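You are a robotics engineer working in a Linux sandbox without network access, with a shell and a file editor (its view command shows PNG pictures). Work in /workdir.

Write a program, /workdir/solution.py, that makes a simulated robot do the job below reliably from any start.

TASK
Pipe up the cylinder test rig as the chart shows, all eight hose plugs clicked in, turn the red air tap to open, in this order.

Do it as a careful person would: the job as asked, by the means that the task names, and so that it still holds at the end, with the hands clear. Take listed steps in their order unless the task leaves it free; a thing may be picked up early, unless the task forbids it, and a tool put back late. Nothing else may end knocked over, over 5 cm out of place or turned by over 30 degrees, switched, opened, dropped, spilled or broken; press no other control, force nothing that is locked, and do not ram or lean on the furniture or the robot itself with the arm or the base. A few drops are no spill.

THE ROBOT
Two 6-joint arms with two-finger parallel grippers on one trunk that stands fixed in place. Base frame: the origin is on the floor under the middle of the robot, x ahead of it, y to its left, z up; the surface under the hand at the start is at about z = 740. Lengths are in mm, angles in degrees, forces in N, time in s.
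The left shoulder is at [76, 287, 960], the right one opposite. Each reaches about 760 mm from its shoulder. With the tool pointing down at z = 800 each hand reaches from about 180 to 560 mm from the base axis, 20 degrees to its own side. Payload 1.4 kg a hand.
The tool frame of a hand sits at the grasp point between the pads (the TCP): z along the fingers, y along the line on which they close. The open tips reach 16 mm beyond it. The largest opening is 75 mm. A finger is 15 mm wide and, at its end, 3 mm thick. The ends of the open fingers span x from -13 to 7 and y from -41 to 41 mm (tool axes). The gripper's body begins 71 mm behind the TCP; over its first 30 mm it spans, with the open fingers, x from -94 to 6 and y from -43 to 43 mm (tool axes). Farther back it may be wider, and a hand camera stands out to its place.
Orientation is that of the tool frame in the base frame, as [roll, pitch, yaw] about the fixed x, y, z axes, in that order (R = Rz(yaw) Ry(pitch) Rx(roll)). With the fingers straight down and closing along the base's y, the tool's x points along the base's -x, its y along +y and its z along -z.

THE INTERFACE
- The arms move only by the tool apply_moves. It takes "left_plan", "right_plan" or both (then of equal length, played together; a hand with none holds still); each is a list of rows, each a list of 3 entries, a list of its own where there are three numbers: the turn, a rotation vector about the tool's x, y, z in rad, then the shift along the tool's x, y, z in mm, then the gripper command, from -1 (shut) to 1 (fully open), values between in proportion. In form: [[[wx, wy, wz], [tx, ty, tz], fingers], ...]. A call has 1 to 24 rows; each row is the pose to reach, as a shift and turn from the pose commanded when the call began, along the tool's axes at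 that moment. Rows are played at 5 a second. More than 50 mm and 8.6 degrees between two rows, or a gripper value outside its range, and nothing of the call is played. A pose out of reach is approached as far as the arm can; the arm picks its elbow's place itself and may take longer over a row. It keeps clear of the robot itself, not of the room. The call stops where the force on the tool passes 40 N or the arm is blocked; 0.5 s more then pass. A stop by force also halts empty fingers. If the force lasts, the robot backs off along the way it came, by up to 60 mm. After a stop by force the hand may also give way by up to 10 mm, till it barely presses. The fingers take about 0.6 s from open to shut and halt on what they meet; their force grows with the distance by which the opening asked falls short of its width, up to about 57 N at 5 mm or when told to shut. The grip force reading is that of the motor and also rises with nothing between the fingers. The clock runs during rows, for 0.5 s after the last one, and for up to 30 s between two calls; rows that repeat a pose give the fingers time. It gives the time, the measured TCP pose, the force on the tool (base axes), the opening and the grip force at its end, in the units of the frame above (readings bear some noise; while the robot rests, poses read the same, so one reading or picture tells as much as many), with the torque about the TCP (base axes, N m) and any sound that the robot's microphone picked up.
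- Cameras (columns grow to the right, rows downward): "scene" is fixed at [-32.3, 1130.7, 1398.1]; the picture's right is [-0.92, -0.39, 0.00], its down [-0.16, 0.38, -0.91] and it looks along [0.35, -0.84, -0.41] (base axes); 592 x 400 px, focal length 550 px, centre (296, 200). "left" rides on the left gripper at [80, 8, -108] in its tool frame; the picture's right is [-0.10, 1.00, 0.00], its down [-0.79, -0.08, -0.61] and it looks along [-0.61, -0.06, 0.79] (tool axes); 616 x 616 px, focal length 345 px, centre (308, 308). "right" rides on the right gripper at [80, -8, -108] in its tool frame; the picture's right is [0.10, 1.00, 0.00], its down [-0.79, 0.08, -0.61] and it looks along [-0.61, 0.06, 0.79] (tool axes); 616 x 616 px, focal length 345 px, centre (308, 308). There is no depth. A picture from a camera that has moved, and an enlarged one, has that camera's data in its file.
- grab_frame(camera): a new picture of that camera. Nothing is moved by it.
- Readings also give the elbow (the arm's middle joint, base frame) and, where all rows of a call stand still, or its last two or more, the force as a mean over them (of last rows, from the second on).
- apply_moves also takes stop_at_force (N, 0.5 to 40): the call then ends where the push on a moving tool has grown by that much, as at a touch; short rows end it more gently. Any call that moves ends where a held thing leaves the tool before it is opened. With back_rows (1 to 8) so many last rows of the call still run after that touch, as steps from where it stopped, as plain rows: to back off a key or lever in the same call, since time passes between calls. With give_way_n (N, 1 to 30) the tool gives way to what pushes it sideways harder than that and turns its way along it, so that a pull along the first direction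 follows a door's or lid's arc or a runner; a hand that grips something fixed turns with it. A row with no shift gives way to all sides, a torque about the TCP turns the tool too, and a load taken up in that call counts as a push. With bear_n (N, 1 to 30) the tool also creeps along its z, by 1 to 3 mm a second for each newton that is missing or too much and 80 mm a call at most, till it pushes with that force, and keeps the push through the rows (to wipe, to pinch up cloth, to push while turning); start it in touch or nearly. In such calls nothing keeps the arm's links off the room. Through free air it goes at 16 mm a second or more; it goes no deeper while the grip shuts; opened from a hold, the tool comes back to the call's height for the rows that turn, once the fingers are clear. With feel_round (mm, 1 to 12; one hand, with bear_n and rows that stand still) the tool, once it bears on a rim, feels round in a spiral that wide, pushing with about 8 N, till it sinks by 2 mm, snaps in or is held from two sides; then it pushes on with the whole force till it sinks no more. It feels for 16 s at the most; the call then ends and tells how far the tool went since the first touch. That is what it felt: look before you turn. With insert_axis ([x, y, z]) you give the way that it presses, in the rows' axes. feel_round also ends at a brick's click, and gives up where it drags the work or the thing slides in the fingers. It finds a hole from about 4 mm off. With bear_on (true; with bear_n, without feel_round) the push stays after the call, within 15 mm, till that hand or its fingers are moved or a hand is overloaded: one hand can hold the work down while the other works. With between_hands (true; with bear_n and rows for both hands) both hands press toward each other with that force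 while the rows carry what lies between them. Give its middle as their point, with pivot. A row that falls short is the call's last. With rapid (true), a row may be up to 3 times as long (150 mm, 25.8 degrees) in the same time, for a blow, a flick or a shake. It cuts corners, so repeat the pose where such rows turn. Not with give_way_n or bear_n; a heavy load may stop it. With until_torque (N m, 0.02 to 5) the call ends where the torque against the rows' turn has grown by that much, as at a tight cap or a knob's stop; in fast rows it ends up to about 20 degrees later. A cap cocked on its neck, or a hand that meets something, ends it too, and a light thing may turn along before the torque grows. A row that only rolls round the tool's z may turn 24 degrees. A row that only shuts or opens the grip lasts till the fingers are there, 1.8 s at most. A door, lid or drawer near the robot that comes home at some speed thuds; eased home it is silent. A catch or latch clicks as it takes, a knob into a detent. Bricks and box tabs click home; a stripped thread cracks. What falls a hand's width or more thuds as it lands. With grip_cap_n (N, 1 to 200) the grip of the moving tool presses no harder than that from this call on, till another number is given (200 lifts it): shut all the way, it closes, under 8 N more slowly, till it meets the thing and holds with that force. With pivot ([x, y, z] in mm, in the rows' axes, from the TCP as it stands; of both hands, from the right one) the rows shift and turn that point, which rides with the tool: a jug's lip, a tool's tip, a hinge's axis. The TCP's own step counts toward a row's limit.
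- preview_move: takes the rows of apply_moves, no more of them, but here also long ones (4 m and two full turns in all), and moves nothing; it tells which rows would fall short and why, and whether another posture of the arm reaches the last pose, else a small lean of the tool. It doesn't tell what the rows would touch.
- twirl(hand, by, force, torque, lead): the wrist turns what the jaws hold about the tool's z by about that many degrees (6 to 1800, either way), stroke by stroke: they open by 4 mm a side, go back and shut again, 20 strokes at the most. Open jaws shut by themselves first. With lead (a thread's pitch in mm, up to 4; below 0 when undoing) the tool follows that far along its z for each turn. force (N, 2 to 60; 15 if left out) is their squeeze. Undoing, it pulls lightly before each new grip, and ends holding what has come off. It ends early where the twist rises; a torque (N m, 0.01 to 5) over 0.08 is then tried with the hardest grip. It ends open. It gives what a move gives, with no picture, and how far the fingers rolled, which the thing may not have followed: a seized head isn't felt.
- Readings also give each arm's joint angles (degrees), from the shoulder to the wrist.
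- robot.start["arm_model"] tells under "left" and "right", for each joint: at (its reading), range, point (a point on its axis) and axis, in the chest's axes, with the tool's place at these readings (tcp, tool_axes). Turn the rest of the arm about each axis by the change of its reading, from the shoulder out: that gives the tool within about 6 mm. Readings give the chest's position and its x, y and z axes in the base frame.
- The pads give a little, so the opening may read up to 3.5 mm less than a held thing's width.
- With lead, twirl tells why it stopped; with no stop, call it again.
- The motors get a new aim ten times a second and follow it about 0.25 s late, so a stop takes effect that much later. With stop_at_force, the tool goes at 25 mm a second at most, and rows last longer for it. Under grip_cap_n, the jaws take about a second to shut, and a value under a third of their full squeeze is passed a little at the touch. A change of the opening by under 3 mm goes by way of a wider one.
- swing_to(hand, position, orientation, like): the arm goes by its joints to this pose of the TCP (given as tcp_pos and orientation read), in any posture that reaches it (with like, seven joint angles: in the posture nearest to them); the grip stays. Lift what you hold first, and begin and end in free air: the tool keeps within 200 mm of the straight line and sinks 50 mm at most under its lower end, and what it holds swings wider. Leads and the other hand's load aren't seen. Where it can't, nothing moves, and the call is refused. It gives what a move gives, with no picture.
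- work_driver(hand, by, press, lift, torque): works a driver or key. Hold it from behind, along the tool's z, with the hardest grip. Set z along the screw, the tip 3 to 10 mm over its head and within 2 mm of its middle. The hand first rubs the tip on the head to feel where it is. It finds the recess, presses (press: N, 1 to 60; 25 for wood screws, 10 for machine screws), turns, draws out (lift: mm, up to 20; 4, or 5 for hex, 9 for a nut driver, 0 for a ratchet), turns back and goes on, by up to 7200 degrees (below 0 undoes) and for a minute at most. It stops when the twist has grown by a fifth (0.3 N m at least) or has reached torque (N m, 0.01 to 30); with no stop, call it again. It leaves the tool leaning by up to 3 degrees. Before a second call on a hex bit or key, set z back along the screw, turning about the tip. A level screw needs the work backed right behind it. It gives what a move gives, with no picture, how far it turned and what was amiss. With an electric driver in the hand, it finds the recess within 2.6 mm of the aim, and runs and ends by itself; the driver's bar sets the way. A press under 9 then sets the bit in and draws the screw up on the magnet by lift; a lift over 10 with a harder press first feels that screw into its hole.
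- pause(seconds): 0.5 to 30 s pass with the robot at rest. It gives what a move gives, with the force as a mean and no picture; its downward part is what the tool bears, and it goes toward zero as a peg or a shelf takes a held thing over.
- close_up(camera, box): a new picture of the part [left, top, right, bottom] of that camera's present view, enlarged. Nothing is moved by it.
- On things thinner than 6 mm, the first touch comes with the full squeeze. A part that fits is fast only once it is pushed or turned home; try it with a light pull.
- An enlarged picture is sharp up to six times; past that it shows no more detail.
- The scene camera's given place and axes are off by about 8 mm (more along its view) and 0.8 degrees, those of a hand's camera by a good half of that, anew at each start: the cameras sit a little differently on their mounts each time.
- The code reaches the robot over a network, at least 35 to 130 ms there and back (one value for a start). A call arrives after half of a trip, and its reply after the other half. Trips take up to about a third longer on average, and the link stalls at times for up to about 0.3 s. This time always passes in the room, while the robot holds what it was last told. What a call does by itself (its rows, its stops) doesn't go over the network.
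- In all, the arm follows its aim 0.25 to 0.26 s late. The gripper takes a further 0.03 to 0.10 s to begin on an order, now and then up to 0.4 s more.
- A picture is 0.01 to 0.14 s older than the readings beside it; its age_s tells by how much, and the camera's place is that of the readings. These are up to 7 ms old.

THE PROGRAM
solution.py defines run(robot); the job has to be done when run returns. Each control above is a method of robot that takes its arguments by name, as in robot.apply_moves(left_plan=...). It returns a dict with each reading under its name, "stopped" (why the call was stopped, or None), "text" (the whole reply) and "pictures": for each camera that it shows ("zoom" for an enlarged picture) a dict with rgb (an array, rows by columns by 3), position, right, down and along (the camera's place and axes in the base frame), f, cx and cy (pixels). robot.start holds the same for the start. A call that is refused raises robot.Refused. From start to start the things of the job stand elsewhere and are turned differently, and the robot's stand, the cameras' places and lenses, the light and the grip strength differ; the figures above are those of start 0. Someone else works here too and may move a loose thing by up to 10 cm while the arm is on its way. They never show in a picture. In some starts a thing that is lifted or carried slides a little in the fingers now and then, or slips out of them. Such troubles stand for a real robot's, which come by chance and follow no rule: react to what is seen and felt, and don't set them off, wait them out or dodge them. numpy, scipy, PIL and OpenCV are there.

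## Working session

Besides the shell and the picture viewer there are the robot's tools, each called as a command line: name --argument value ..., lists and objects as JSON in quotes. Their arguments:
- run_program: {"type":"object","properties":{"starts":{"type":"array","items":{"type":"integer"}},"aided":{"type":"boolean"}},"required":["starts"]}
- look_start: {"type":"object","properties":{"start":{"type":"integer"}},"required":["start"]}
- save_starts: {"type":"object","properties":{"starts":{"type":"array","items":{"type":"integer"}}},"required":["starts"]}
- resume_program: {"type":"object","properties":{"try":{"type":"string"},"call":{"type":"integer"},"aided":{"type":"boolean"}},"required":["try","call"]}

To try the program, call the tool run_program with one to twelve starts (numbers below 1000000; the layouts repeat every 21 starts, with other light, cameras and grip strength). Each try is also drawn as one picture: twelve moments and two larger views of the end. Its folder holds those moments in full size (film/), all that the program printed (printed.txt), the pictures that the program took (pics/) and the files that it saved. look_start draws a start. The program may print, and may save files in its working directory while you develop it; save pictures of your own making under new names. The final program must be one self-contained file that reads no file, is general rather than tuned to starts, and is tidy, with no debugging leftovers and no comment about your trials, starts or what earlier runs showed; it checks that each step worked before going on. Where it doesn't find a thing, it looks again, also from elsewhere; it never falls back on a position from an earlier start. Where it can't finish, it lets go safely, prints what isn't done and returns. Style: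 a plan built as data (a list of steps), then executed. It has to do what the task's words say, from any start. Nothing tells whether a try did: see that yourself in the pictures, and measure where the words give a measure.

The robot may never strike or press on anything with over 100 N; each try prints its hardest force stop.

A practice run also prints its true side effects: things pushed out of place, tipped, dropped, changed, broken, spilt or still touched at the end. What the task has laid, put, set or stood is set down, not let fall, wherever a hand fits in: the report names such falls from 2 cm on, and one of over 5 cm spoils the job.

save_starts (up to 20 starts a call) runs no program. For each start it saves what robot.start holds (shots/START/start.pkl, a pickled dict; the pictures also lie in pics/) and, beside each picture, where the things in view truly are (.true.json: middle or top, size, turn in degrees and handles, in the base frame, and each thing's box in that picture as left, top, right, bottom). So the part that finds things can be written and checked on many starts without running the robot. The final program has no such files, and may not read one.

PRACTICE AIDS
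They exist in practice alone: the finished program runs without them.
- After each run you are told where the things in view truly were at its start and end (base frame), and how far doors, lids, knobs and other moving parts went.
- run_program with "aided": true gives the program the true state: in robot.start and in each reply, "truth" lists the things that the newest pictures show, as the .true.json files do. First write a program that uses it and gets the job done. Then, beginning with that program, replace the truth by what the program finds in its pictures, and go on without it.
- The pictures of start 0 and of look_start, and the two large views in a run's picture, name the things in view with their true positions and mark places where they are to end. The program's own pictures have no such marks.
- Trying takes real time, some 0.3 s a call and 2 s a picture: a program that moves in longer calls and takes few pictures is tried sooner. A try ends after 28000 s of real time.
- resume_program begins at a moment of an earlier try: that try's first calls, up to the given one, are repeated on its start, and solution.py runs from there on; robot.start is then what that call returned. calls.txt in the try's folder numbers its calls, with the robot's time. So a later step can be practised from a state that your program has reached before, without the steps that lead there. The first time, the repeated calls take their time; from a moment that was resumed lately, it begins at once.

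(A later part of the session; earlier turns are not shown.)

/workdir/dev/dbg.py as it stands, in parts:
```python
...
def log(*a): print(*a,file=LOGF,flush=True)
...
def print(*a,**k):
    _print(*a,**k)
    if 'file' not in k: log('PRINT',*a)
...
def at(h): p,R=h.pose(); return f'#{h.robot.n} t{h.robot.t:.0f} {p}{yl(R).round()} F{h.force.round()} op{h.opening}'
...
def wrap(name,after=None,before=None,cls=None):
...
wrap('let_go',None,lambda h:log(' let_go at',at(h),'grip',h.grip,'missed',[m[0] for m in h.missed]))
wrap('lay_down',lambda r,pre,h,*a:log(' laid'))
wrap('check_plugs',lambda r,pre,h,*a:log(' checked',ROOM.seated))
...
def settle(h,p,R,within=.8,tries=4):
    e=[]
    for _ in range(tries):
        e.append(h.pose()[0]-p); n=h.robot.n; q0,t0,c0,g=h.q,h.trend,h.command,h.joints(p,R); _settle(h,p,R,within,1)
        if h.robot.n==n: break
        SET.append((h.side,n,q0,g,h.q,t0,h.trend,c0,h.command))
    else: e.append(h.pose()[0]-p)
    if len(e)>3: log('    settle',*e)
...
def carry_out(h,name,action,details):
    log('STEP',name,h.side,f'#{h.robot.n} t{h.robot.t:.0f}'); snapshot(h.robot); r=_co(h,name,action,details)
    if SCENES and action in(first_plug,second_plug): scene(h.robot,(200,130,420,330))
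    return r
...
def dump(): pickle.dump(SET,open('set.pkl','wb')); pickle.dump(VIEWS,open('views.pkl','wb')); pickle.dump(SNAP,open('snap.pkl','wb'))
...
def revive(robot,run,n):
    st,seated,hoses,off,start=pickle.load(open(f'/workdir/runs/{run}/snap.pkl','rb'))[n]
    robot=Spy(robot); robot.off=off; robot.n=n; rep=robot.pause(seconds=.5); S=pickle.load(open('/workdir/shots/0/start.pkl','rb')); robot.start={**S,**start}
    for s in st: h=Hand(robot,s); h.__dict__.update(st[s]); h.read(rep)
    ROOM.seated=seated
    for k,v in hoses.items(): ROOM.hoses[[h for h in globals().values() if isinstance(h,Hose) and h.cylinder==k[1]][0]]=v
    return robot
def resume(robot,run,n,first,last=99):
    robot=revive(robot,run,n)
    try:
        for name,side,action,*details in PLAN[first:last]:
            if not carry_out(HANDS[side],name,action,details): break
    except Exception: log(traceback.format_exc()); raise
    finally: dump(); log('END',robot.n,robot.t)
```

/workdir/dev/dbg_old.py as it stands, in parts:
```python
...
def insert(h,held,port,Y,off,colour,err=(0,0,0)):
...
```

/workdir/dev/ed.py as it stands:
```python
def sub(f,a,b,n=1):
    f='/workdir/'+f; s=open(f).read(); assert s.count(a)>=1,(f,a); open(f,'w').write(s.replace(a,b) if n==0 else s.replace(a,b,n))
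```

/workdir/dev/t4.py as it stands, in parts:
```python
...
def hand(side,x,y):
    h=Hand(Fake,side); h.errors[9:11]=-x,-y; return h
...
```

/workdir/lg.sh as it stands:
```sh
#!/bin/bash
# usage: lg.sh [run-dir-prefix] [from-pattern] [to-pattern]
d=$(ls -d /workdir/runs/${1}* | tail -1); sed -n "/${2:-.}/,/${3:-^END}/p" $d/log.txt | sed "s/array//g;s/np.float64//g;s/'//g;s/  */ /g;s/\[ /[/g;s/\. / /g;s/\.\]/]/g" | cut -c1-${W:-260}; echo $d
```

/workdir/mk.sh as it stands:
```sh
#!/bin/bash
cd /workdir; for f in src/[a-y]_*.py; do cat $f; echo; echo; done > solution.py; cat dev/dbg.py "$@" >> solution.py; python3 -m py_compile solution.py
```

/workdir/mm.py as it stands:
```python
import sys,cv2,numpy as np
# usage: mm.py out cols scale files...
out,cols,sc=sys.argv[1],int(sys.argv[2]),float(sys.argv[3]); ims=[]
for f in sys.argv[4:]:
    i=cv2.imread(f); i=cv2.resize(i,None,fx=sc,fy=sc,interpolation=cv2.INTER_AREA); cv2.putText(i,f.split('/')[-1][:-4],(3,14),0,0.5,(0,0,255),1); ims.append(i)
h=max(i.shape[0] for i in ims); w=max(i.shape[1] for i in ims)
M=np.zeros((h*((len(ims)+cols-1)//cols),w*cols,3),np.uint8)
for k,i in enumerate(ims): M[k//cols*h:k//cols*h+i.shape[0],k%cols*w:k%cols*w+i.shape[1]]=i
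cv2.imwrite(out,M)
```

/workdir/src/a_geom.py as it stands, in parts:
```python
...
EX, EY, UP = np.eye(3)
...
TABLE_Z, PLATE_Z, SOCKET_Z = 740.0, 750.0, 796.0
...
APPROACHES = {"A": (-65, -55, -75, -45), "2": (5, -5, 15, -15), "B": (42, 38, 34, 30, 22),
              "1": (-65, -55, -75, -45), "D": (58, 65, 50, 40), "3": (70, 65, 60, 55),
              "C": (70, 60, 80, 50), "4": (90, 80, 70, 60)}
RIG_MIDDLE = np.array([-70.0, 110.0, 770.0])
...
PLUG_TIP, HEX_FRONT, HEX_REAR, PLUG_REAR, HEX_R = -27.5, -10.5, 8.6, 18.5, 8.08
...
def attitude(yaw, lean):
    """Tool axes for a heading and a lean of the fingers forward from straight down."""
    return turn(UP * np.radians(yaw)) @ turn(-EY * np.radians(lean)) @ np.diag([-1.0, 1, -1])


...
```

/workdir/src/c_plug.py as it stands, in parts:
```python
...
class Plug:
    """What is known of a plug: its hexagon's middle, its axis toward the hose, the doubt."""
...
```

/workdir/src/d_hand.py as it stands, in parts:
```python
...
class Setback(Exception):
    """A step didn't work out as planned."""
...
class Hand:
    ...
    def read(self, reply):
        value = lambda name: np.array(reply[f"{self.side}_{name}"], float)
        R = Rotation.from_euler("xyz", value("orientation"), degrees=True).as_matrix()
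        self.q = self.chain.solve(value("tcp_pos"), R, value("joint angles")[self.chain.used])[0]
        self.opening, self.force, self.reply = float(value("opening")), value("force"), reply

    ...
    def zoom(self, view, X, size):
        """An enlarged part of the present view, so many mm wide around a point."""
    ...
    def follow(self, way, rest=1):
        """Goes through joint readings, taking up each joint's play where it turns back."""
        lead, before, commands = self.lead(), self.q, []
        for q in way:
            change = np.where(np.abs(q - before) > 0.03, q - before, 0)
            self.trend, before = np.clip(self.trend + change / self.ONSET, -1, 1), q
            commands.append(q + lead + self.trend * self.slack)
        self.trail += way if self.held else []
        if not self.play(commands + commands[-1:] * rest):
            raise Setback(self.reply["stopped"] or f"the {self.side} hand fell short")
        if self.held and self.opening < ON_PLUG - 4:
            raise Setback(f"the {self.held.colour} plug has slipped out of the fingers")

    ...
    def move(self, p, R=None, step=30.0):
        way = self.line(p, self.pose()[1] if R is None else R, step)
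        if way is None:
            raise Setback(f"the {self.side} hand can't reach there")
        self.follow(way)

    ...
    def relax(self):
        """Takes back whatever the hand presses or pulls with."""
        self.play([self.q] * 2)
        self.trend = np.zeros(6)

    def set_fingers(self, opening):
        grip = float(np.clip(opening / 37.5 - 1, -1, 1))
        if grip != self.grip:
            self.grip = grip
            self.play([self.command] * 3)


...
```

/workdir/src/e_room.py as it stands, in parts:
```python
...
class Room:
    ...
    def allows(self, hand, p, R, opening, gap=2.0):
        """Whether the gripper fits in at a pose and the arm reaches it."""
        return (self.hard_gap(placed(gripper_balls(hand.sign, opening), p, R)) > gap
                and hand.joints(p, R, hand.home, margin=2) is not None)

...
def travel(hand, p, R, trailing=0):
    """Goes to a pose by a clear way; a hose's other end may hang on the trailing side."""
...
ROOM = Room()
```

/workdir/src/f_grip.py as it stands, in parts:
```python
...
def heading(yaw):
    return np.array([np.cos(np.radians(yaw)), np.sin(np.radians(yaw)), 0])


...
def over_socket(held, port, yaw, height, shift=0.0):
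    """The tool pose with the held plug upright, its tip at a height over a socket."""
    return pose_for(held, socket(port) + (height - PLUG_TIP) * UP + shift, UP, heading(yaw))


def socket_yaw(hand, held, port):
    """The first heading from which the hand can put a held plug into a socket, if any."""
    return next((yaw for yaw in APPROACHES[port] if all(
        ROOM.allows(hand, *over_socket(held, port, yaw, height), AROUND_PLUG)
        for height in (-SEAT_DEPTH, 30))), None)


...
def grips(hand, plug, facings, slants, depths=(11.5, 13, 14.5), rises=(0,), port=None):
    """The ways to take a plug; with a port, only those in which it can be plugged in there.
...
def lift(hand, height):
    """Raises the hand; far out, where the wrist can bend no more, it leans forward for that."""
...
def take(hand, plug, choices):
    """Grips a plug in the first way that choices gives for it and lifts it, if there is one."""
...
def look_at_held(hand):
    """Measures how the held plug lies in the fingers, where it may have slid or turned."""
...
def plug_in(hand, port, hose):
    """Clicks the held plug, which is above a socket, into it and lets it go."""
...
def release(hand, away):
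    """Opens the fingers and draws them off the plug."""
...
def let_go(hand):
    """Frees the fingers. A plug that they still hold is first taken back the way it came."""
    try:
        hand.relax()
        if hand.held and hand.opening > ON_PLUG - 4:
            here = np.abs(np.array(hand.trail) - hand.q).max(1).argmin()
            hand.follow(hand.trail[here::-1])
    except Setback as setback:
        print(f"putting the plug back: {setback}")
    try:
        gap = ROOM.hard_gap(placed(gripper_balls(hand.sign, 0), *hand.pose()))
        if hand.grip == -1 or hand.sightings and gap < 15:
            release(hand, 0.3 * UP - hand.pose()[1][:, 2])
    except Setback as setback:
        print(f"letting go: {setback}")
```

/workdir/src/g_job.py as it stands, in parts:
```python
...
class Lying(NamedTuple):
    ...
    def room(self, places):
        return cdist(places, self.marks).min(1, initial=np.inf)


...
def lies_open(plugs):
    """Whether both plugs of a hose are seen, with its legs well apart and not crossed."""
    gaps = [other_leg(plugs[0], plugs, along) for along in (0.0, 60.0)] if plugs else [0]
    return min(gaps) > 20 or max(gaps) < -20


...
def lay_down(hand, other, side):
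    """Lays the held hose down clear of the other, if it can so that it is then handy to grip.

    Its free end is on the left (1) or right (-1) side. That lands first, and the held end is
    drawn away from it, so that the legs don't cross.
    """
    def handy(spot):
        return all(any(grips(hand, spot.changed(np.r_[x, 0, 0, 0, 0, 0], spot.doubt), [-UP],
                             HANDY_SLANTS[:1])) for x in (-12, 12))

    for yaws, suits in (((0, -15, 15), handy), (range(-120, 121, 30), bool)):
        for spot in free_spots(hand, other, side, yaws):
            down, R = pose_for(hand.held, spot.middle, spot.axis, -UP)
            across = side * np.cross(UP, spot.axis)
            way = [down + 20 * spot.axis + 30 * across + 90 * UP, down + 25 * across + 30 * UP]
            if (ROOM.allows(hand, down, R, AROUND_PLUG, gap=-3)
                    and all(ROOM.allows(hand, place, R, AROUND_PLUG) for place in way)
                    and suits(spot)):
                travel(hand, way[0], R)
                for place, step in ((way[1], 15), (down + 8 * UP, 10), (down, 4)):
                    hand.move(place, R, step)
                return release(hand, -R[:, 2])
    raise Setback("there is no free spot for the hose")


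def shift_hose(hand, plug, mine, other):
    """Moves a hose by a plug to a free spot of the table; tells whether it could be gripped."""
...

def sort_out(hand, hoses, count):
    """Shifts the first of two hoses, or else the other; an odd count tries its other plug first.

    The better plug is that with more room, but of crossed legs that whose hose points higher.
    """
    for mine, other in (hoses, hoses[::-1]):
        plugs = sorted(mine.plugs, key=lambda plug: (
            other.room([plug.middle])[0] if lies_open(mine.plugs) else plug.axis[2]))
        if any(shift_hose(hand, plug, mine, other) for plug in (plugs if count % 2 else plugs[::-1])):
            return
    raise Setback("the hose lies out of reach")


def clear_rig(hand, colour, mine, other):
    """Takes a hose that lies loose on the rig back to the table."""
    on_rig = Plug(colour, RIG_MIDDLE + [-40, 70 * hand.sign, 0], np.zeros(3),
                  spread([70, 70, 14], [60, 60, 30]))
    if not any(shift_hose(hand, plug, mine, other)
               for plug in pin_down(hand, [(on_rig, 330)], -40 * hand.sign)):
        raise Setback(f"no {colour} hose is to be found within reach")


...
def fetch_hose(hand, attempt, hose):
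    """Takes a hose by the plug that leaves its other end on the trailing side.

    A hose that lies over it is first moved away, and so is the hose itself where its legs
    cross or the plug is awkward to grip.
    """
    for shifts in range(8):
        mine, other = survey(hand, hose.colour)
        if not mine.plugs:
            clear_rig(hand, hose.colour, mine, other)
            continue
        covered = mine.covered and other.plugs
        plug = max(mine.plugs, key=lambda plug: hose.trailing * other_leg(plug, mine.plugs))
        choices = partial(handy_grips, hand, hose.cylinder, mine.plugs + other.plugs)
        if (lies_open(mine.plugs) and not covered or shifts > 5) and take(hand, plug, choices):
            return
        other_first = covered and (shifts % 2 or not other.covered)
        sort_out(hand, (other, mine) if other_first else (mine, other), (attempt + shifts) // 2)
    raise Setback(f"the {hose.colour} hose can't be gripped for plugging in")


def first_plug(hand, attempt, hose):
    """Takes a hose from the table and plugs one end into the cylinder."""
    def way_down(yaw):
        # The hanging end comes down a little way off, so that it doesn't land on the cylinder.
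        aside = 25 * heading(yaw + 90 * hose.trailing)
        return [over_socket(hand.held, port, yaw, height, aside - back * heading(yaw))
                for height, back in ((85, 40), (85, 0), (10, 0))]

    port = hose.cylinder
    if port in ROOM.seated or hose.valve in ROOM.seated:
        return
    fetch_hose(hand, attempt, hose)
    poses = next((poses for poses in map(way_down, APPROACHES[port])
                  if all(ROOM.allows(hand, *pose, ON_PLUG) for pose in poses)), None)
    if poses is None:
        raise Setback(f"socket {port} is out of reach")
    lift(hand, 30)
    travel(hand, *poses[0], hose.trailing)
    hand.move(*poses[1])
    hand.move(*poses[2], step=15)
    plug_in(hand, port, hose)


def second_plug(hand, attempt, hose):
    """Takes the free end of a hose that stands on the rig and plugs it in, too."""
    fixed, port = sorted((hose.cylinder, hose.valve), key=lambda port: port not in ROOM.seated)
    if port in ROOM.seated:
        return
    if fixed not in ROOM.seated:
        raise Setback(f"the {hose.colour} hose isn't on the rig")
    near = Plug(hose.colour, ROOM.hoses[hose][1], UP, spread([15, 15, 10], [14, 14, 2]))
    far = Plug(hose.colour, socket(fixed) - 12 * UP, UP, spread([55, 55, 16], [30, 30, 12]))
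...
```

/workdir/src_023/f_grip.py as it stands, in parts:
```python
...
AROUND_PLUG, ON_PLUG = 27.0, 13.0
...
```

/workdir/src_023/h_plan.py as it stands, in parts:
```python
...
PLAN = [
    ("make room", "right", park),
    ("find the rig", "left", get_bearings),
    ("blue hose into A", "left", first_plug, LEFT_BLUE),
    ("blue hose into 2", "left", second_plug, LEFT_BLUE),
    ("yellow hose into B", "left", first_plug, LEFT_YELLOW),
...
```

```bash
cd /workdir && cp -r src src_031 && python3 - <<'E'
import sys; sys.path.insert(0,'dev')
from ed import sub
s=open('src/g_job.py').read()
a=s.index('def first_plug('); b=s.index('def second_plug(')
s=s[:a]+'''def way_down(hand, hose):
    """Looks how the held plug lies now, and gives the poses that bring it to the cylinder."""
    look_at_held(hand)
    port = hose.cylinder
    for yaw in APPROACHES[port] if socket_yaw(hand, hand.held, port) is not None else ():
        # The hanging end comes down a little way off, so that it doesn't land on the cylinder.
        aside = 25 * heading(yaw + 90 * hose.trailing)
        poses = [over_socket(hand.held, port, yaw, height, aside - back * heading(yaw))
                 for height, back in ((85, 40), (85, 0), (10, 0))]
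        if all(ROOM.allows(hand, *pose, ON_PLUG) for pose in poses):
            return poses
    raise Setback(f"the {hose.colour} plug has turned in the fingers")


def first_plug(hand, attempt, hose):
    """Takes a hose from the table and plugs one end into the cylinder, or else lays it back."""
    if hose.cylinder in ROOM.seated or hose.valve in ROOM.seated:
        return
    other = fetch_hose(hand, attempt, hose)
    try:
        lift(hand, 30)
        travel(hand, *way_down(hand, hose)[0], hose.trailing)
        _, high, low = way_down(hand, hose)
        hand.move(*high)
        hand.move(*low, step=15)
        plug_in(hand, hose.cylinder, hose)
    except Setback:
        if hand.has_plug():
            hand.relax()
            lift(hand, 100)
            lay_down(hand, other, hose.trailing)
        raise


'''+s[b:]
a=s.index('def sort_out('); b=s.index('def clear_rig(')
s=s[:a]+'''def tube_grips(hand, mine, other):
    """Ways to take a hose by its tube, first those nearest to its middle."""
    ends = [plug.middle for plug in mine.plugs] or [RIG_MIDDLE]
    for place in sorted(mine.marks[::12], key=lambda place: -cdist([place], ends).min()):
        bit = mine.marks[np.linalg.norm(mine.marks - place, axis=1) < 12, :2]
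        widths, axes = np.linalg.eigh(np.cov(bit.T, ddof=0))
        if len(bit) > 15 and widths[1] > 4 * widths[0] and other.room([place])[0] > 18:
            tube = Plug(None, [*bit.mean(0), TABLE_Z + HEX_R], np.r_[axes[:, 1], 0], None)
            yield from grips(hand, tube, [-UP], (90, -90, 75, -75, 105, -105), depths=(11.5,))


def shift_by_tube(hand, mine, other):
    """Lifts a hose by its tube and lays it out on the table; tells whether it was gripped."""
    grip = next(tube_grips(hand, mine, other), None)
    if not grip:
        return False
    hand.set_fingers(AROUND_PLUG)
    travel(hand, grip.p + grip.way_in, grip.R)
    hand.move(grip.p, grip.R, step=10)
    hand.settle(grip.p - 3 * UP, grip.R, tries=2)
    hand.set_fingers(0)
    if hand.opening < 1.5:
        hand.missed.append((grip.p, grip.R))
        raise Setback("the fingers don't get round the tube")
    lift(hand, 200)
    lanes = [np.array([[x, RIG_MIDDLE[1] + hand.sign * y, TABLE_Z + z]
                       for x, z in ((-190, 190), (-165, 110), (-70, 22))]) for y in (280, 240, 320)]
    lane = max(lanes, key=lambda lane: min(other.room(lane * [1, 1, 0] + TABLE_Z * UP).min(), 70))
    travel(hand, lane[0], attitude(-80 * hand.sign, 10))
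    for place in lane[1:]:
        hand.move(place, step=15)
    release(hand, UP)
    return True


def sort_out(hand, hoses, count):
    """Shifts the first of two hoses, or else the other; an odd count tries its other plug first.

    The better plug is that with more room, but of crossed legs that whose hose points higher.
    """
    for mine, other in (hoses, hoses[::-1]):
        plugs = sorted(mine.plugs, key=lambda plug: (
            other.room([plug.middle])[0] if lies_open(mine.plugs) else plug.axis[2]))
        plugs = plugs if count % 2 else plugs[::-1]
        if (any(shift_hose(hand, plug, mine, other) for plug in plugs)
                or shift_by_tube(hand, mine, other)):
            return
    raise Setback("the hose lies out of reach")


'''+s[b:]
open('src/g_job.py','w').write(s)
sub('src/g_job.py','''        if not mine.plugs:
            clear_rig(hand, hose.colour, mine, other)
            continue
''','''        if not mine.plugs:
            if not shift_by_tube(hand, mine, other):
                clear_rig(hand, hose.colour, mine, other)
            continue
''')
sub('src/g_job.py','''and take(hand, plug, choices):
            return
''','''and take(hand, plug, choices):
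            return other
''')
sub('src/g_job.py','''    cross or the plug is awkward to grip.
''','''    cross or the plug is awkward to grip. Tells how the other hose lies.
''')
sub('src/g_job.py','travel(hand, way[0], R)\n','travel(hand, way[0], R, side)\n')
sub('src/d_hand.py','''        if self.held and self.opening < ON_PLUG - 4:
''','''        if self.held and not self.has_plug():
''')
sub('src/d_hand.py','''    def set_fingers(self, opening):''','''    def has_plug(self):
        return bool(self.held) and self.opening > ON_PLUG - 4

    def set_fingers(self, opening):''')
sub('src/f_grip.py','if hand.held and hand.opening > ON_PLUG - 4:','if hand.has_plug():')
sub('dev/dbg.py',"wrap('lay_down',","wrap('shift_by_tube',lambda r,pre,h,*a:log(' by tube',r,at(h)))\nwrap('lift',None,lambda h,z:log('  lift',z,at(h)) if z>150 else None)\nwrap('lay_down',")
E
cat > dev/e15.py <<'E'
def run(robot):
    robot=revive(robot,'031_start9',11); robot.n=36
    h=HANDS['left']; h.command=h.q; h.grip=27/37.5-1
    try:
        h.relax()
        for name,side,action,*details in PLAN[2:4]:
            if not carry_out(HANDS[side],name,action,details): break
    except Exception: log(traceback.format_exc()); raise
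    finally: dump(); log('END',robot.n,robot.t)
ATTEMPTS=2
E
./mk.sh dev/e15.py; sed -n 29,38p runs/031_start9/calls.txt
```

```text
29 51.7 s close_up
30 53.2 s apply_moves
31 58.6 s apply_moves
32 61.9 s apply_moves
33 63.1 s apply_moves
34 64.3 s apply_moves
35 65.6 s apply_moves
36 68.0 s apply_moves
37 69.7 s apply_moves
38 69.8 s grab_frame
```

resume_program --try "031_start9" --call 35 --aided true

```text
start 9: the program ran to its end; ended at 225 s after 104 calls; force stops 0; side effects: none; picture: runs/032_start9/film.png
truly, at the start (base frame, mm): yellow air hose middle [478.0, 391.0, 744.0]; yellow hose plug middle [385.0, 411.0, 748.0], turned 94.0 degrees; yellow hose plug middle [389.0, 357.0, 748.0], turned 94.0 degrees; blue air hose middle [344.0, 247.0, 744.0]; blue hose plug middle [265.0, 292.0, 748.0], turned 70.0 degrees; blue hose plug middle [247.0, 242.0, 748.0], turned 70.0 degrees; yellow air hose middle [349.0, -120.0, 744.0]; yellow hose plug middle [250.0, -119.0, 748.0], turned 116.0 degrees; yellow hose plug middle [273.0, -167.0, 748.0], turned 116.0 degrees; blue air hose middle [379.0, -280.0, 744.0]; blue hose plug middle [293.0, -239.0, 748.0], turned 81.0 degrees; blue hose plug middle [285.0, -292.0, 748.0], turned 81.0 degrees; red air tap middle [466.0, -55.0, 796.0], turned to 0.0 degrees (shut 0.0, open -90.0); piping chart middle [641.0, 90.0, 873.0], turned -91.0 degrees; valve bonnet middle [281.0, -422.0, 767.0], turned 90.0 degrees; valve bonnet middle [344.0, -419.0, 767.0], turned 85.0 degrees
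truly, at the end (base frame, mm): yellow air hose middle [478.0, 391.0, 744.0]; yellow hose plug middle [385.0, 411.0, 748.0], turned 94.0 degrees; yellow hose plug middle [389.0, 357.0, 748.0], turned 94.0 degrees; blue air hose middle [441.0, 159.0, 893.0]; blue hose plug middle [394.0, 175.0, 806.0], turned 24.0 degrees; blue hose plug middle [469.0, 120.0, 807.0], turned 94.0 degrees; yellow air hose middle [349.0, -120.0, 744.0]; yellow hose plug middle [250.0, -119.0, 748.0], turned 116.0 degrees; yellow hose plug middle [273.0, -167.0, 748.0], turned 116.0 degrees; blue air hose middle [379.0, -280.0, 744.0]; blue hose plug middle [293.0, -239.0, 748.0], turned 81.0 degrees; blue hose plug middle [285.0, -292.0, 748.0], turned 81.0 degrees; red air tap middle [466.0, -55.0, 796.0], turned to 0.0 degrees (shut 0.0, open -90.0); piping chart middle [641.0, 90.0, 873.0], turned -91.0 degrees; valve bonnet middle [281.0, -422.0, 767.0], turned 90.0 degrees; valve bonnet middle [344.0, -419.0, 767.0], turned 85.0 degrees
truly, parts that move: red air tap turns from 0 (shut) to -90 (open) degrees: 0 at the start, 0 to 0 on the way, 0 at the end
```

```bash
cd /workdir && W=250 ./lg.sh 032_start9 | grep -v -E 'settle|heard' | head -50
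```

```text
STEP blue hose into A left #37 t68
 travel #38 t70 [-171.6 372.6 1002.4][4 0 -1] F[-3 0 -3] op26.6 cpu0.2
 travel #41 t77 [-168.6 375.3 1009.8][1 28 -2] F[1 -1 -0] op74.9 cpu0.2
 travel #43 t82 [-173.2 300.3 995.4][3 -2 -2] F[-3 2 -1] op74.9 cpu0.2
 travel #45 t86 [-170.3 297.9 1008.9][2 27 -4] F[2 -0 2] op74.9 cpu0.1
 travel #47 t91 [-172 427.8 997.2][3 -1 -0] F[-3 -2 -2] op74.9 cpu0.2
 travel #49 t95 [-167.9 428.6 1011.4][2 28 -1] F[1 -1 1] op74.9 cpu0.2
 survey #50 open False covered False False [[-189.4 274.2 748.8] az-8 t91 s0.84 d[-1.4 0.2 -0.2] Ty82t93] other [([-79., 467]), ([-75., 413])]
 no grip
 travel #52 t104 [-56.6 288.5 801.9][-16 -0 0] F[-3 0 1] op26.6 cpu0.2
 lift 200 #56 t110 [-53.3 290.4 757.4][-15 -0 -0] F[-2 0 -0] op4.3
 travel #58 t116 [-189.2 350.4 931.3][-80 10 1] F[2 0 1] op4.3 cpu0.2
 released #63 t124 [-73.7 348 831.9][-80 10 1] F[-1 0 -3] op27.4
 by tube True #63 t124 [-73.7 348 831.9][-80 10 1] F[-1 0 -3] op27.4
 travel #64 t128 [-168.7 374.9 999.6][3 0 -1] F[0 -0 -1] op27.4 cpu0.2
 travel #67 t134 [-168.3 374.8 1009.3][2 27 -2] F[2 -0 1] op74.9 cpu0.1
 survey #68 open True covered False False [[-175.1 437.3 748.1] az-53 t92 s0.78 d[-1.1 1.3 -0.9] Ty38t95, [-226.4 328.3 748 ] az-24 t89 s0.77 d[-1.4 1.3 -0 ] Ty66t90] other [([-82., 468]), ([-75., 413])]
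 travel #70 t143 [-157.7 411.6 795.6][-52 -29 -0] F[-1 1 1] op27.0 cpu0.2
 loose #72 agree 1 [[-174.9 437.8 750.5] az-52 t95 s0.89 d[-0.9 1.8 1.5] Ty38t95]
 took #77 t151 [-169.9 431.5 789.2][-53 -32 -0] F[0 -1 -2] op13.0 [-1.8 -0 10.5] a63.0 b0.0
 heldfit [[-1.3 -0.1 11 ] a62.5 b-0.1 s0.86 [1.0, 0.74]]
 held #80 t152 [-168.5 431.6 819.6][-53 -32 -0] F[-0 -1 -1] op13.0 [-1.3 -0.1 11 ] a62.5 b-0.1 | [-174.2 438.9 809.9] az-53 t95 s0.86 d[-2.2 1.9 0.9] Ty37t95
 travel #81 t157 [-120 265.7 913.3][-65 62 0] F[2 0 -2] op13.0 cpu0.2
 heldfit [[-0.9 -0 10.6] a63.8 b0.0 s0.87 [1.0, 0.76]]
 held #83 t157 [-119.9 265.5 913 ][-65 62 -0] F[2 0 -2] op13.0 [-0.9 -0 10.6] a63.8 b0.0 | [-115.8 256.8 904.3] az-63 t2 s0.87 d[0.2 0.8 0.3] Ty23t2
 heldfit [[-0.8 0 10.5] a63.9 b-0.0 s0.88 [1.0, 0.78]]
 held #87 t161 [-103.6 228.1 836.6][-65 64 -0] F[-1 1 -0] op13.0 [-0.8 0 10.5] a63.9 b-0.0 | [-99.5 219.2 828.2] az67 t0 s0.88 d[-0.5 0.2 0.2] Ty23t0
 press A True [1 -0.1 3.8] (-1,-0,-4.0|5) (-1,1,-7.4|6) (-2,0,-9.6|10) (-3,0,-14.4|10) (-1,-0,-12.7|4) (1,-0,-12.5|-8) (-0,-1,-12.8|2)
 released #99 t176 [-104.5 295.6 846.4][-65 64 -0] F[0 -1 -2] op27.0
STEP blue hose into 2 left #99 t176
 travel #100 t179 [-197.2 268.1 875.2][-45 36 0] F[3 0 0] op27.0 cpu0.2
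 loose #102 agree 254 [[-126.7 218.1 773.4] az-174 t13 s0.64 d[-1.7 0.1 1.4] Ty24t14]
 travel #103 t183 [-216.4 212.8 845.6][-0 38 0] F[-0 1 1] op27.0 cpu0.2
 loose #105 agree 131 []
 loose #106 agree 131 []
 loose #107 agree 131 []
 travel #108 t186 [-191.1 232.1 904.8][-19 16 -0] F[-2 1 -1] op27.0 cpu0.1
 loose #110 agree 215 []
 loose #111 agree 215 []
 loose #112 agree 215 []
 travel #113 t191 [-153.7 289.1 859.6][-75 35 0] F[-2 -0 0] op27.0 cpu0.2
 loose #115 agree 201 [[-125.4 218.2 772.8] az-179 t14 s0.77 d[-0.4 0.2 0.8] Ty24t14]
 travel #116 t195 [-142.4 269.3 804.4][-80 65 13] F[1 1 1] op27.0 cpu0.2
 loose #118 agree 24 [[-125.6 218.2 773 ] az-179 t14 s0.86 d[-0.6 0.2 1 ] Ty24t14]
 took #122 t201 [-130.1 230.7 819 ][-80 66 14] F[-0 -2 -2] op13.0 [4 0 15.3] a63.3 b0.0
 heldfit [[5 -0 13.9] a62.7 b0.3 s0.86 [0.95, 0.82]]
 held #127 t210 [-12.7 174.9 857.3][6 63 0] F[-3 1 1] op13.0 [5 -0 13.9] a62.7 b0.3 | [-2.6 175.8 842 ] az140 t0 s0.86 d[1.4 0.8 -0 ] Ty93t1
 press 2 True [0.4 -0.4 4.4] (0,-0,-4.6|5) (0,-0,-7.7|7) (-0,0,-9.2|11) (-2,1,-13.9|11) (1,0,-11.5|2) (2,-1,-11.0|-6) (1,-1,-11.6|1)
 released #139 t225 [-71 167.5 854 ][5 64 0] F[2 -2 -2] op26.6
END 139 225.0
```

View /workdir/runs/032_start9/film.png

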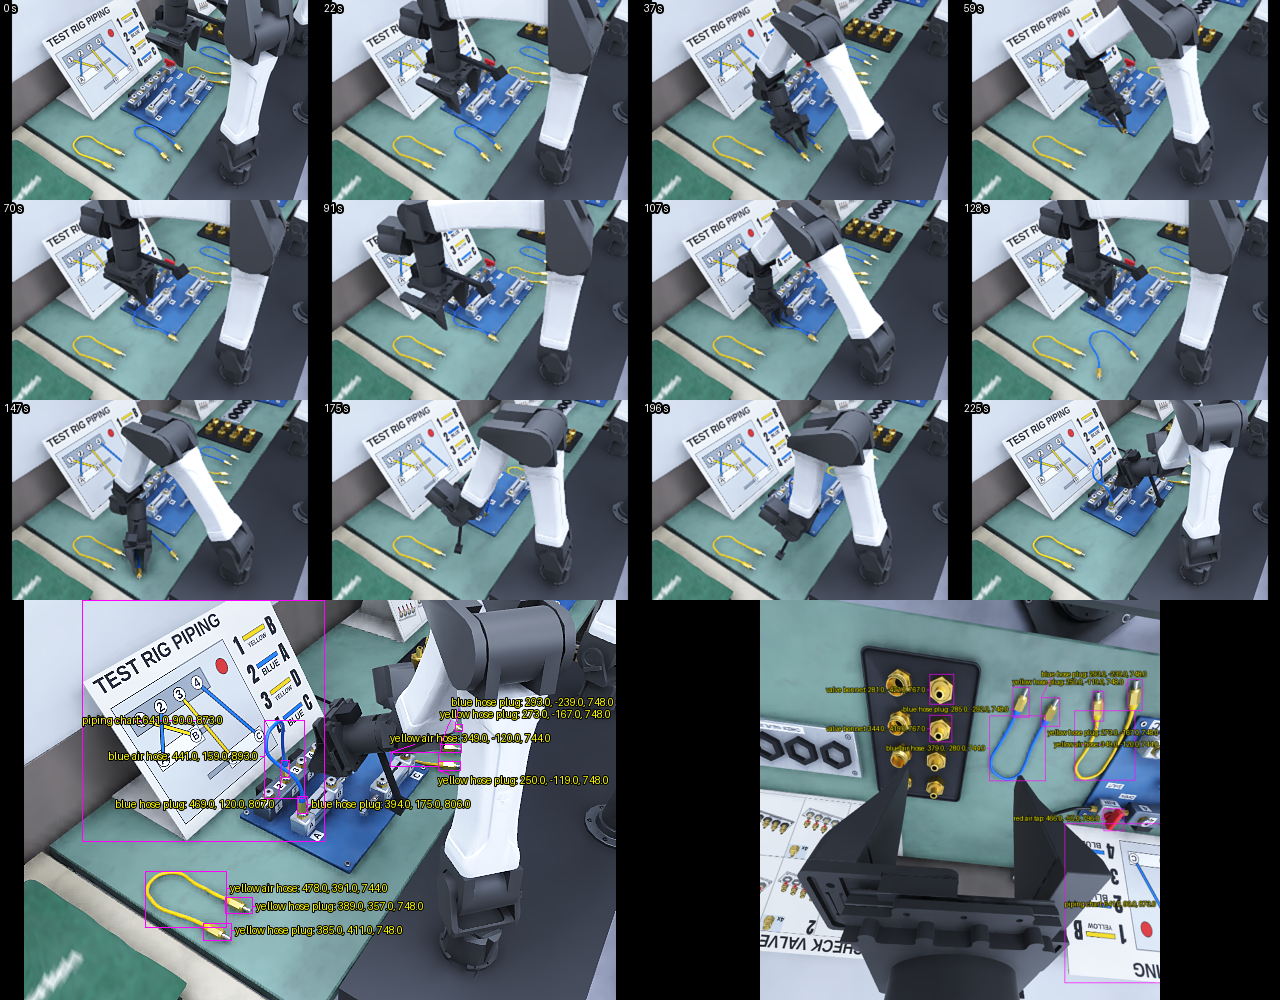

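```bash
cd /workdir && ls runs/032_start9/pics | grep png | tr '\n' ' '; python3 - <<'E'
import glob,subprocess
f=sorted(glob.glob('/workdir/runs/032_start9/pics/*zoom.png'))
print(len(f))
subprocess.run(['python3','mm.py','view/a.png','4','0.6']+f[4:12])
E
```

```text
051_left.png 054_left.png 057_left.png 059_left.png 062_left.png 064_left.png 085_left.png 087_left.png 091_left.png 092_zoom.png 100_left.png 101_zoom.png 104_left.png 105_zoom.png 108_left.png 109_zoom.png 125_left.png 126_zoom.png 128_left.png 129_zoom.png 130_zoom.png 131_zoom.png 134_left.png 135_zoom.png 136_zoom.png 137_zoom.png 139_left.png 140_zoom.png 142_left.png 143_zoom.png 153_left.png 154_zoom.png 14
```

View /workdir/view/a.png

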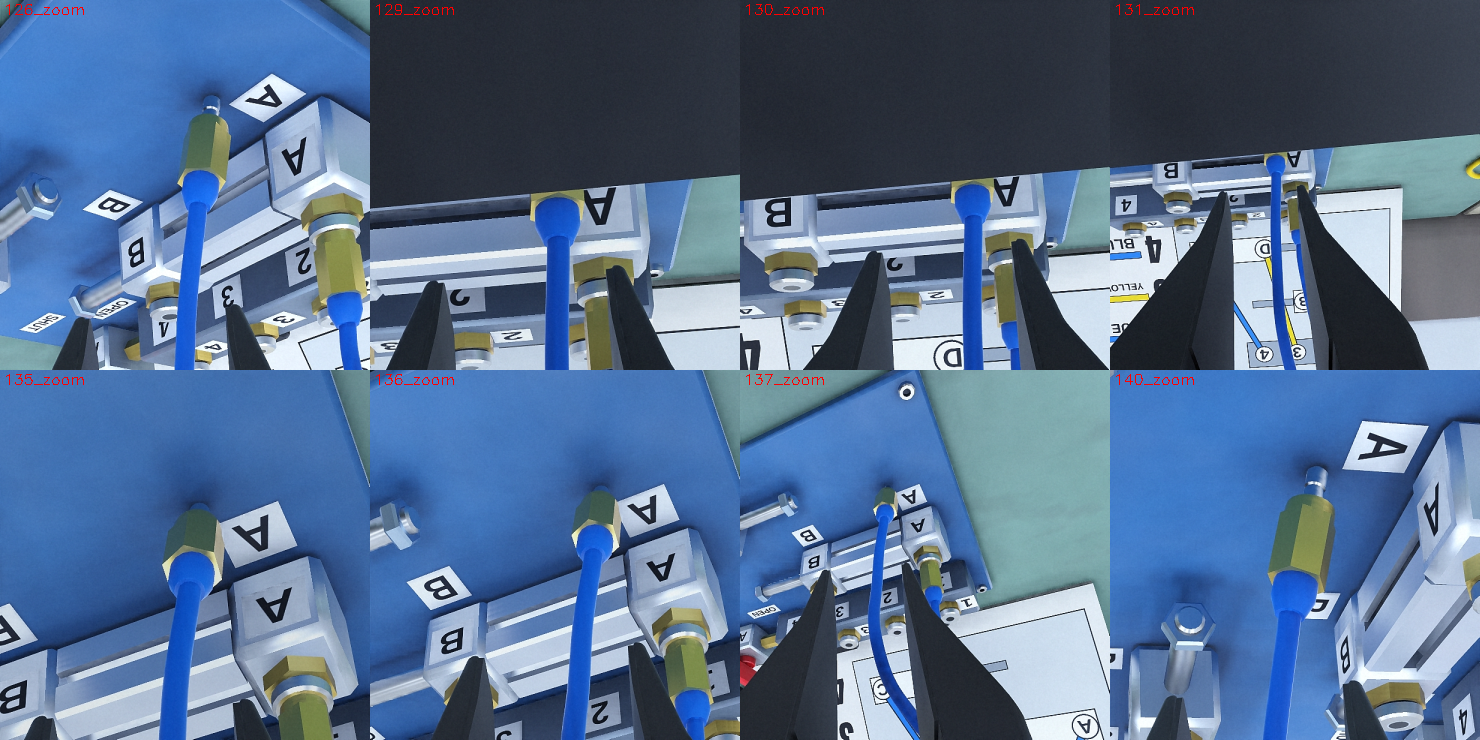

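```bash
cd /workdir && cat > dev/e16.py <<'E'
def run(robot): resume(robot,'031_start9',11,2,3)
ATTEMPTS=2
E
./mk.sh dev/e16.py
```

```text
(no output)
```

resume_program --try "031_start9" --call 11 --aided true

```text
start 9: the program ran to its end; ended at 179 s after 96 calls; force stops 0; side effects: none; picture: runs/033_start9/film.png
truly, at the start (base frame, mm): yellow air hose middle [478.0, 391.0, 744.0]; yellow hose plug middle [385.0, 411.0, 748.0], turned 94.0 degrees; yellow hose plug middle [389.0, 357.0, 748.0], turned 94.0 degrees; blue air hose middle [344.0, 247.0, 744.0]; blue hose plug middle [265.0, 292.0, 748.0], turned 70.0 degrees; blue hose plug middle [247.0, 242.0, 748.0], turned 70.0 degrees; yellow air hose middle [349.0, -120.0, 744.0]; yellow hose plug middle [250.0, -119.0, 748.0], turned 116.0 degrees; yellow hose plug middle [273.0, -167.0, 748.0], turned 116.0 degrees; blue air hose middle [379.0, -280.0, 744.0]; blue hose plug middle [293.0, -239.0, 748.0], turned 81.0 degrees; blue hose plug middle [285.0, -292.0, 748.0], turned 81.0 degrees; red air tap middle [466.0, -55.0, 796.0], turned to 0.0 degrees (shut 0.0, open -90.0); piping chart middle [641.0, 90.0, 873.0], turned -91.0 degrees; valve bonnet middle [281.0, -422.0, 767.0], turned 90.0 degrees; valve bonnet middle [344.0, -419.0, 767.0], turned 85.0 degrees
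truly, at the end (base frame, mm): yellow air hose middle [478.0, 391.0, 744.0]; yellow hose plug middle [385.0, 411.0, 748.0], turned 94.0 degrees; yellow hose plug middle [389.0, 357.0, 748.0], turned 94.0 degrees; blue air hose middle [373.0, 155.0, 879.0]; blue hose plug middle [394.0, 175.0, 806.0], turned 25.0 degrees; blue hose plug middle [368.0, 156.0, 772.0], turned 27.0 degrees; yellow air hose middle [349.0, -120.0, 744.0]; yellow hose plug middle [250.0, -119.0, 748.0], turned 116.0 degrees; yellow hose plug middle [273.0, -167.0, 748.0], turned 116.0 degrees; blue air hose middle [379.0, -280.0, 744.0]; blue hose plug middle [293.0, -239.0, 748.0], turned 81.0 degrees; blue hose plug middle [285.0, -292.0, 748.0], turned 81.0 degrees; red air tap middle [466.0, -55.0, 796.0], turned to 0.0 degrees (shut 0.0, open -90.0); valve bonnet middle [281.0, -422.0, 767.0], turned 90.0 degrees; valve bonnet middle [344.0, -419.0, 767.0], turned 85.0 degrees; valve body middle [280.0, -487.0, 764.0], turned -83.0 degrees
truly, parts that move: red air tap turns from 0 (shut) to -90 (open) degrees: 0 at the start, 0 to 0 on the way, 0 at the end
blue hose into A: the blue plug has turned in the fingers
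```

```bash
cd /workdir && W=250 ./lg.sh 033_start9 | grep -v -E 'settle|heard' | head -50
```

```text
STEP blue hose into A left #12 t19
 travel #13 t22 [-169.4 374 999.1][3 0 -1] F[3 0 1] op74.9 cpu0.2
 travel #15 t26 [-170.6 374.8 1009.4][2 27 -2] F[1 -0 2] op74.9 cpu0.2
 survey #16 open True covered False False [[-224 297.3 748.3] az-19 t90 s0.85 d[-2 0.3 0.3] Ty70t90, [-205.6 347.9 747.3] az-19 t87 s0.82 d[-1.6 0.9 -0.7] Ty70t90] other [([-79., 467]), ([-75., 413])]
 travel #18 t35 [-183.7 337.7 802.2][-19 -24 -0] F[0 0 -1] op27.4 cpu0.3
 loose #20 agree 28 [[-206.8 348.9 749.8] az-20 t90 s0.91 d[-2.8 1.9 1.8] Ty70t90]
 took #24 t41 [-198.7 346.8 789.9][-19 -27 0] F[0 -1 -2] op13.0 [-1.2 -0 12.7] a63.1 b-0.0
 heldfit [[-2.1 -0.1 13.4] a61.5 b0.1 s0.81 [1.0, 0.66]]
 held #27 t43 [-197.8 346.5 819.7][-19 -27 0] F[0 -1 -1] op13.0 [-2.1 -0.1 13.4] a61.5 b0.1 | [-206 349.4 806.6] az-19 t88 s0.81 d[-2 2.4 0.6] Ty70t90
 travel #28 t49 [-123 268.1 909.3][-65 61 -0] F[0 -0 1] op13.0 cpu0.3
 heldfit [[-0.6 -0 15.9] a98.4 b0.7 s0.65 [0.76, 0.74]]
 held #30 t49 [-123 267.9 908.7][-65 61 -0] F[0 -0 1] op13.0 [-0.6 -0 15.9] a98.4 b0.7 | [-118.3 257.5 897.9] az-64 t38 s0.65 d[-0.3 -0.5 0.9] Ty27t38
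 travel #33 t57 [-111.8 332.4 853.3][-1 8 -0] F[-3 1 0] op12.6 cpu0.3
 released #39 t66 [-143.9 365.2 832.9][-1 9 0] F[-0 -0 -3] op26.6
 laid
PRINT blue hose into A: the blue plug has turned in the fingers
 let_go at #39 t66 [-143.9 365.2 832.9][-1 9 0] F[-0 -0 -3] op26.6 grip -0.28 missed []
 travel #41 t69 [-173.8 374.9 997 ][3 -0 -1] F[0 -1 -1] op26.6 cpu0.2
 travel #44 t75 [-168.7 374.9 1009 ][2 27 -2] F[3 -0 2] op74.9 cpu0.2
 travel #46 t81 [-172.3 299.5 994.5][3 -2 -2] F[-4 2 -2] op74.9 cpu0.2
 travel #48 t86 [-170.3 299 1010.3][2 27 -3] F[2 -1 1] op74.9 cpu0.2
 travel #50 t92 [-172.2 427.2 994.5][3 -1 -1] F[-2 -1 -2] op74.9 cpu0.2
 travel #52 t96 [-167.9 429 1012.4][2 28 -1] F[2 -0 3] op74.9 cpu0.2
 survey #53 open False covered False False [[-133.1 361.9 747.9] az2 t89 s0.81 d[-0.1 -0.1 -0.1] Ty92t90] other [([-79., 466]), ([-77., 413])]
 travel #55 t105 [-120.7 361 801.6][1 -15 -0] F[-4 1 1] op27.4 cpu0.3
 loose #57 agree 106 [[-134.3 362.5 749.4] az1 t90 s0.89 d[-1.3 0.5 1.4] Ty92t90]
 took #64 t114 [-131.2 362.7 790 ][1 -15 0] F[1 0 -2] op13.0 [-3.1 -0 10.4] a74.9 b-0.0
 lift 160 #64 t114 [-131.2 362.7 790 ][1 -15 0] F[1 0 -2] op13.0
 travel #66 t118 [-107.7 334.9 850.1][-0 -14 0] F[0 0 0] op13.0 cpu0.1
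 released #72 t126 [-112.5 304.5 826.9][1 -15 0] F[-2 1 -1] op27.0
 laid
 travel #73 t129 [-172.8 373.1 997.9][3 0 -1] F[3 -1 1] op27.0 cpu0.2
 travel #76 t135 [-167.6 373.5 1010 ][2 28 -2] F[1 -1 2] op74.5 cpu0.2
 survey #77 open True covered False False [[-131.4 304.8 747.6] az2 t89 s0.78 d[0.6 -0.2 -0.4] Ty92t90, [-139.3 278.5 748 ] az-9 t88 s0.77 d[-1.3 0.5 -0 ] Ty80t90] other [([-79., 467]), ([-75., 413])]
 travel #79 t144 [-105.2 304.6 798.9][2 -27 -0] F[-4 1 1] op26.6 cpu0.2
 loose #81 agree 118 [[-139 277.9 749.9] az-10 t90 s0.92 d[-1 -0.1 1.9] Ty80t90, [-133 304.7 749.8] az2 t90 s0.91 d[-1 -0.3 1.8] Ty92t90]
 took #85 t151 [-125.6 304.4 789.5][2 -28 0] F[0 1 -2] op13.0 [-2.1 -0 13.4] a62.9 b-0.0
 heldfit [[-2.3 -0.2 13.5] a62.4 b-0.1 s0.88 [1.0, 0.77]]
 held #88 t153 [-124.8 304.1 819.6][2 -27 0] F[-0 1 -2] op13.0 [-2.3 -0.2 13.5] a62.4 b-0.1 | [-133.5 303.6 806.5] az2 t90 s0.88 d[-0.5 0.6 0.5] Ty92t90
 travel #89 t160 [-120.7 271 911.8][-64 62 0] F[3 1 -1] op13.0 cpu1.0
 heldfit [[-2 -0.1 13.2] a63.3 b0.2 s0.86 [1.0, 0.74]]
 held #91 t160 [-120.7 270.9 911.6][-64 61 0] F[3 1 -1] op13.0 [-2 -0.1 13.2] a63.3 b0.2 | [-115.3 259.7 902.6] az-68 t2 s0.86 d[-0.3 0.7 0.6] Ty26t2
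 heldfit [[-2 -0.1 13.3] a63.4 b0.2 s0.88 [1.0, 0.78]]
 held #95 t164 [-103.8 232 837.2][-65 63 -0] F[-2 -0 2] op13.0 [-2 -0.1 13.3] a63.4 b0.2 | [-98.5 220.4 828.5] az6 t0 s0.88 d[0.5 1.4 -0.5] Ty25t1
 press A True [0.6 0.1 4.3] (-1,-0,-4.4|6) (-1,1,-7.9|8) (-2,-0,-9.7|12) (-2,0,-14.4|11) (-0,-1,-12.8|1) (0,-0,-12.7|-7) (-0,-1,-12.9|-0)
 released #107 t179 [-108.3 297.4 845.8][-65 64 -0] F[-2 -2 -1] op27.0
END 107 179.1
/workdir/runs/033_start9
```

```bash
cd /workdir && ls runs/033_start9/film; python3 mm.py view/a.png 4 0.6 $(ls runs/033_start9/pics/*left.png | sed -n '6p;7p;8p;13p;14p;15p;16p;17p')
```

```text
00_0s.png
01_15s.png
02_32s.png
03_57s.png
04_69s.png
05_81s.png
06_92s.png
07_108s.png
08_121s.png
09_150s.png
10_169s.png
11_179s.png
```

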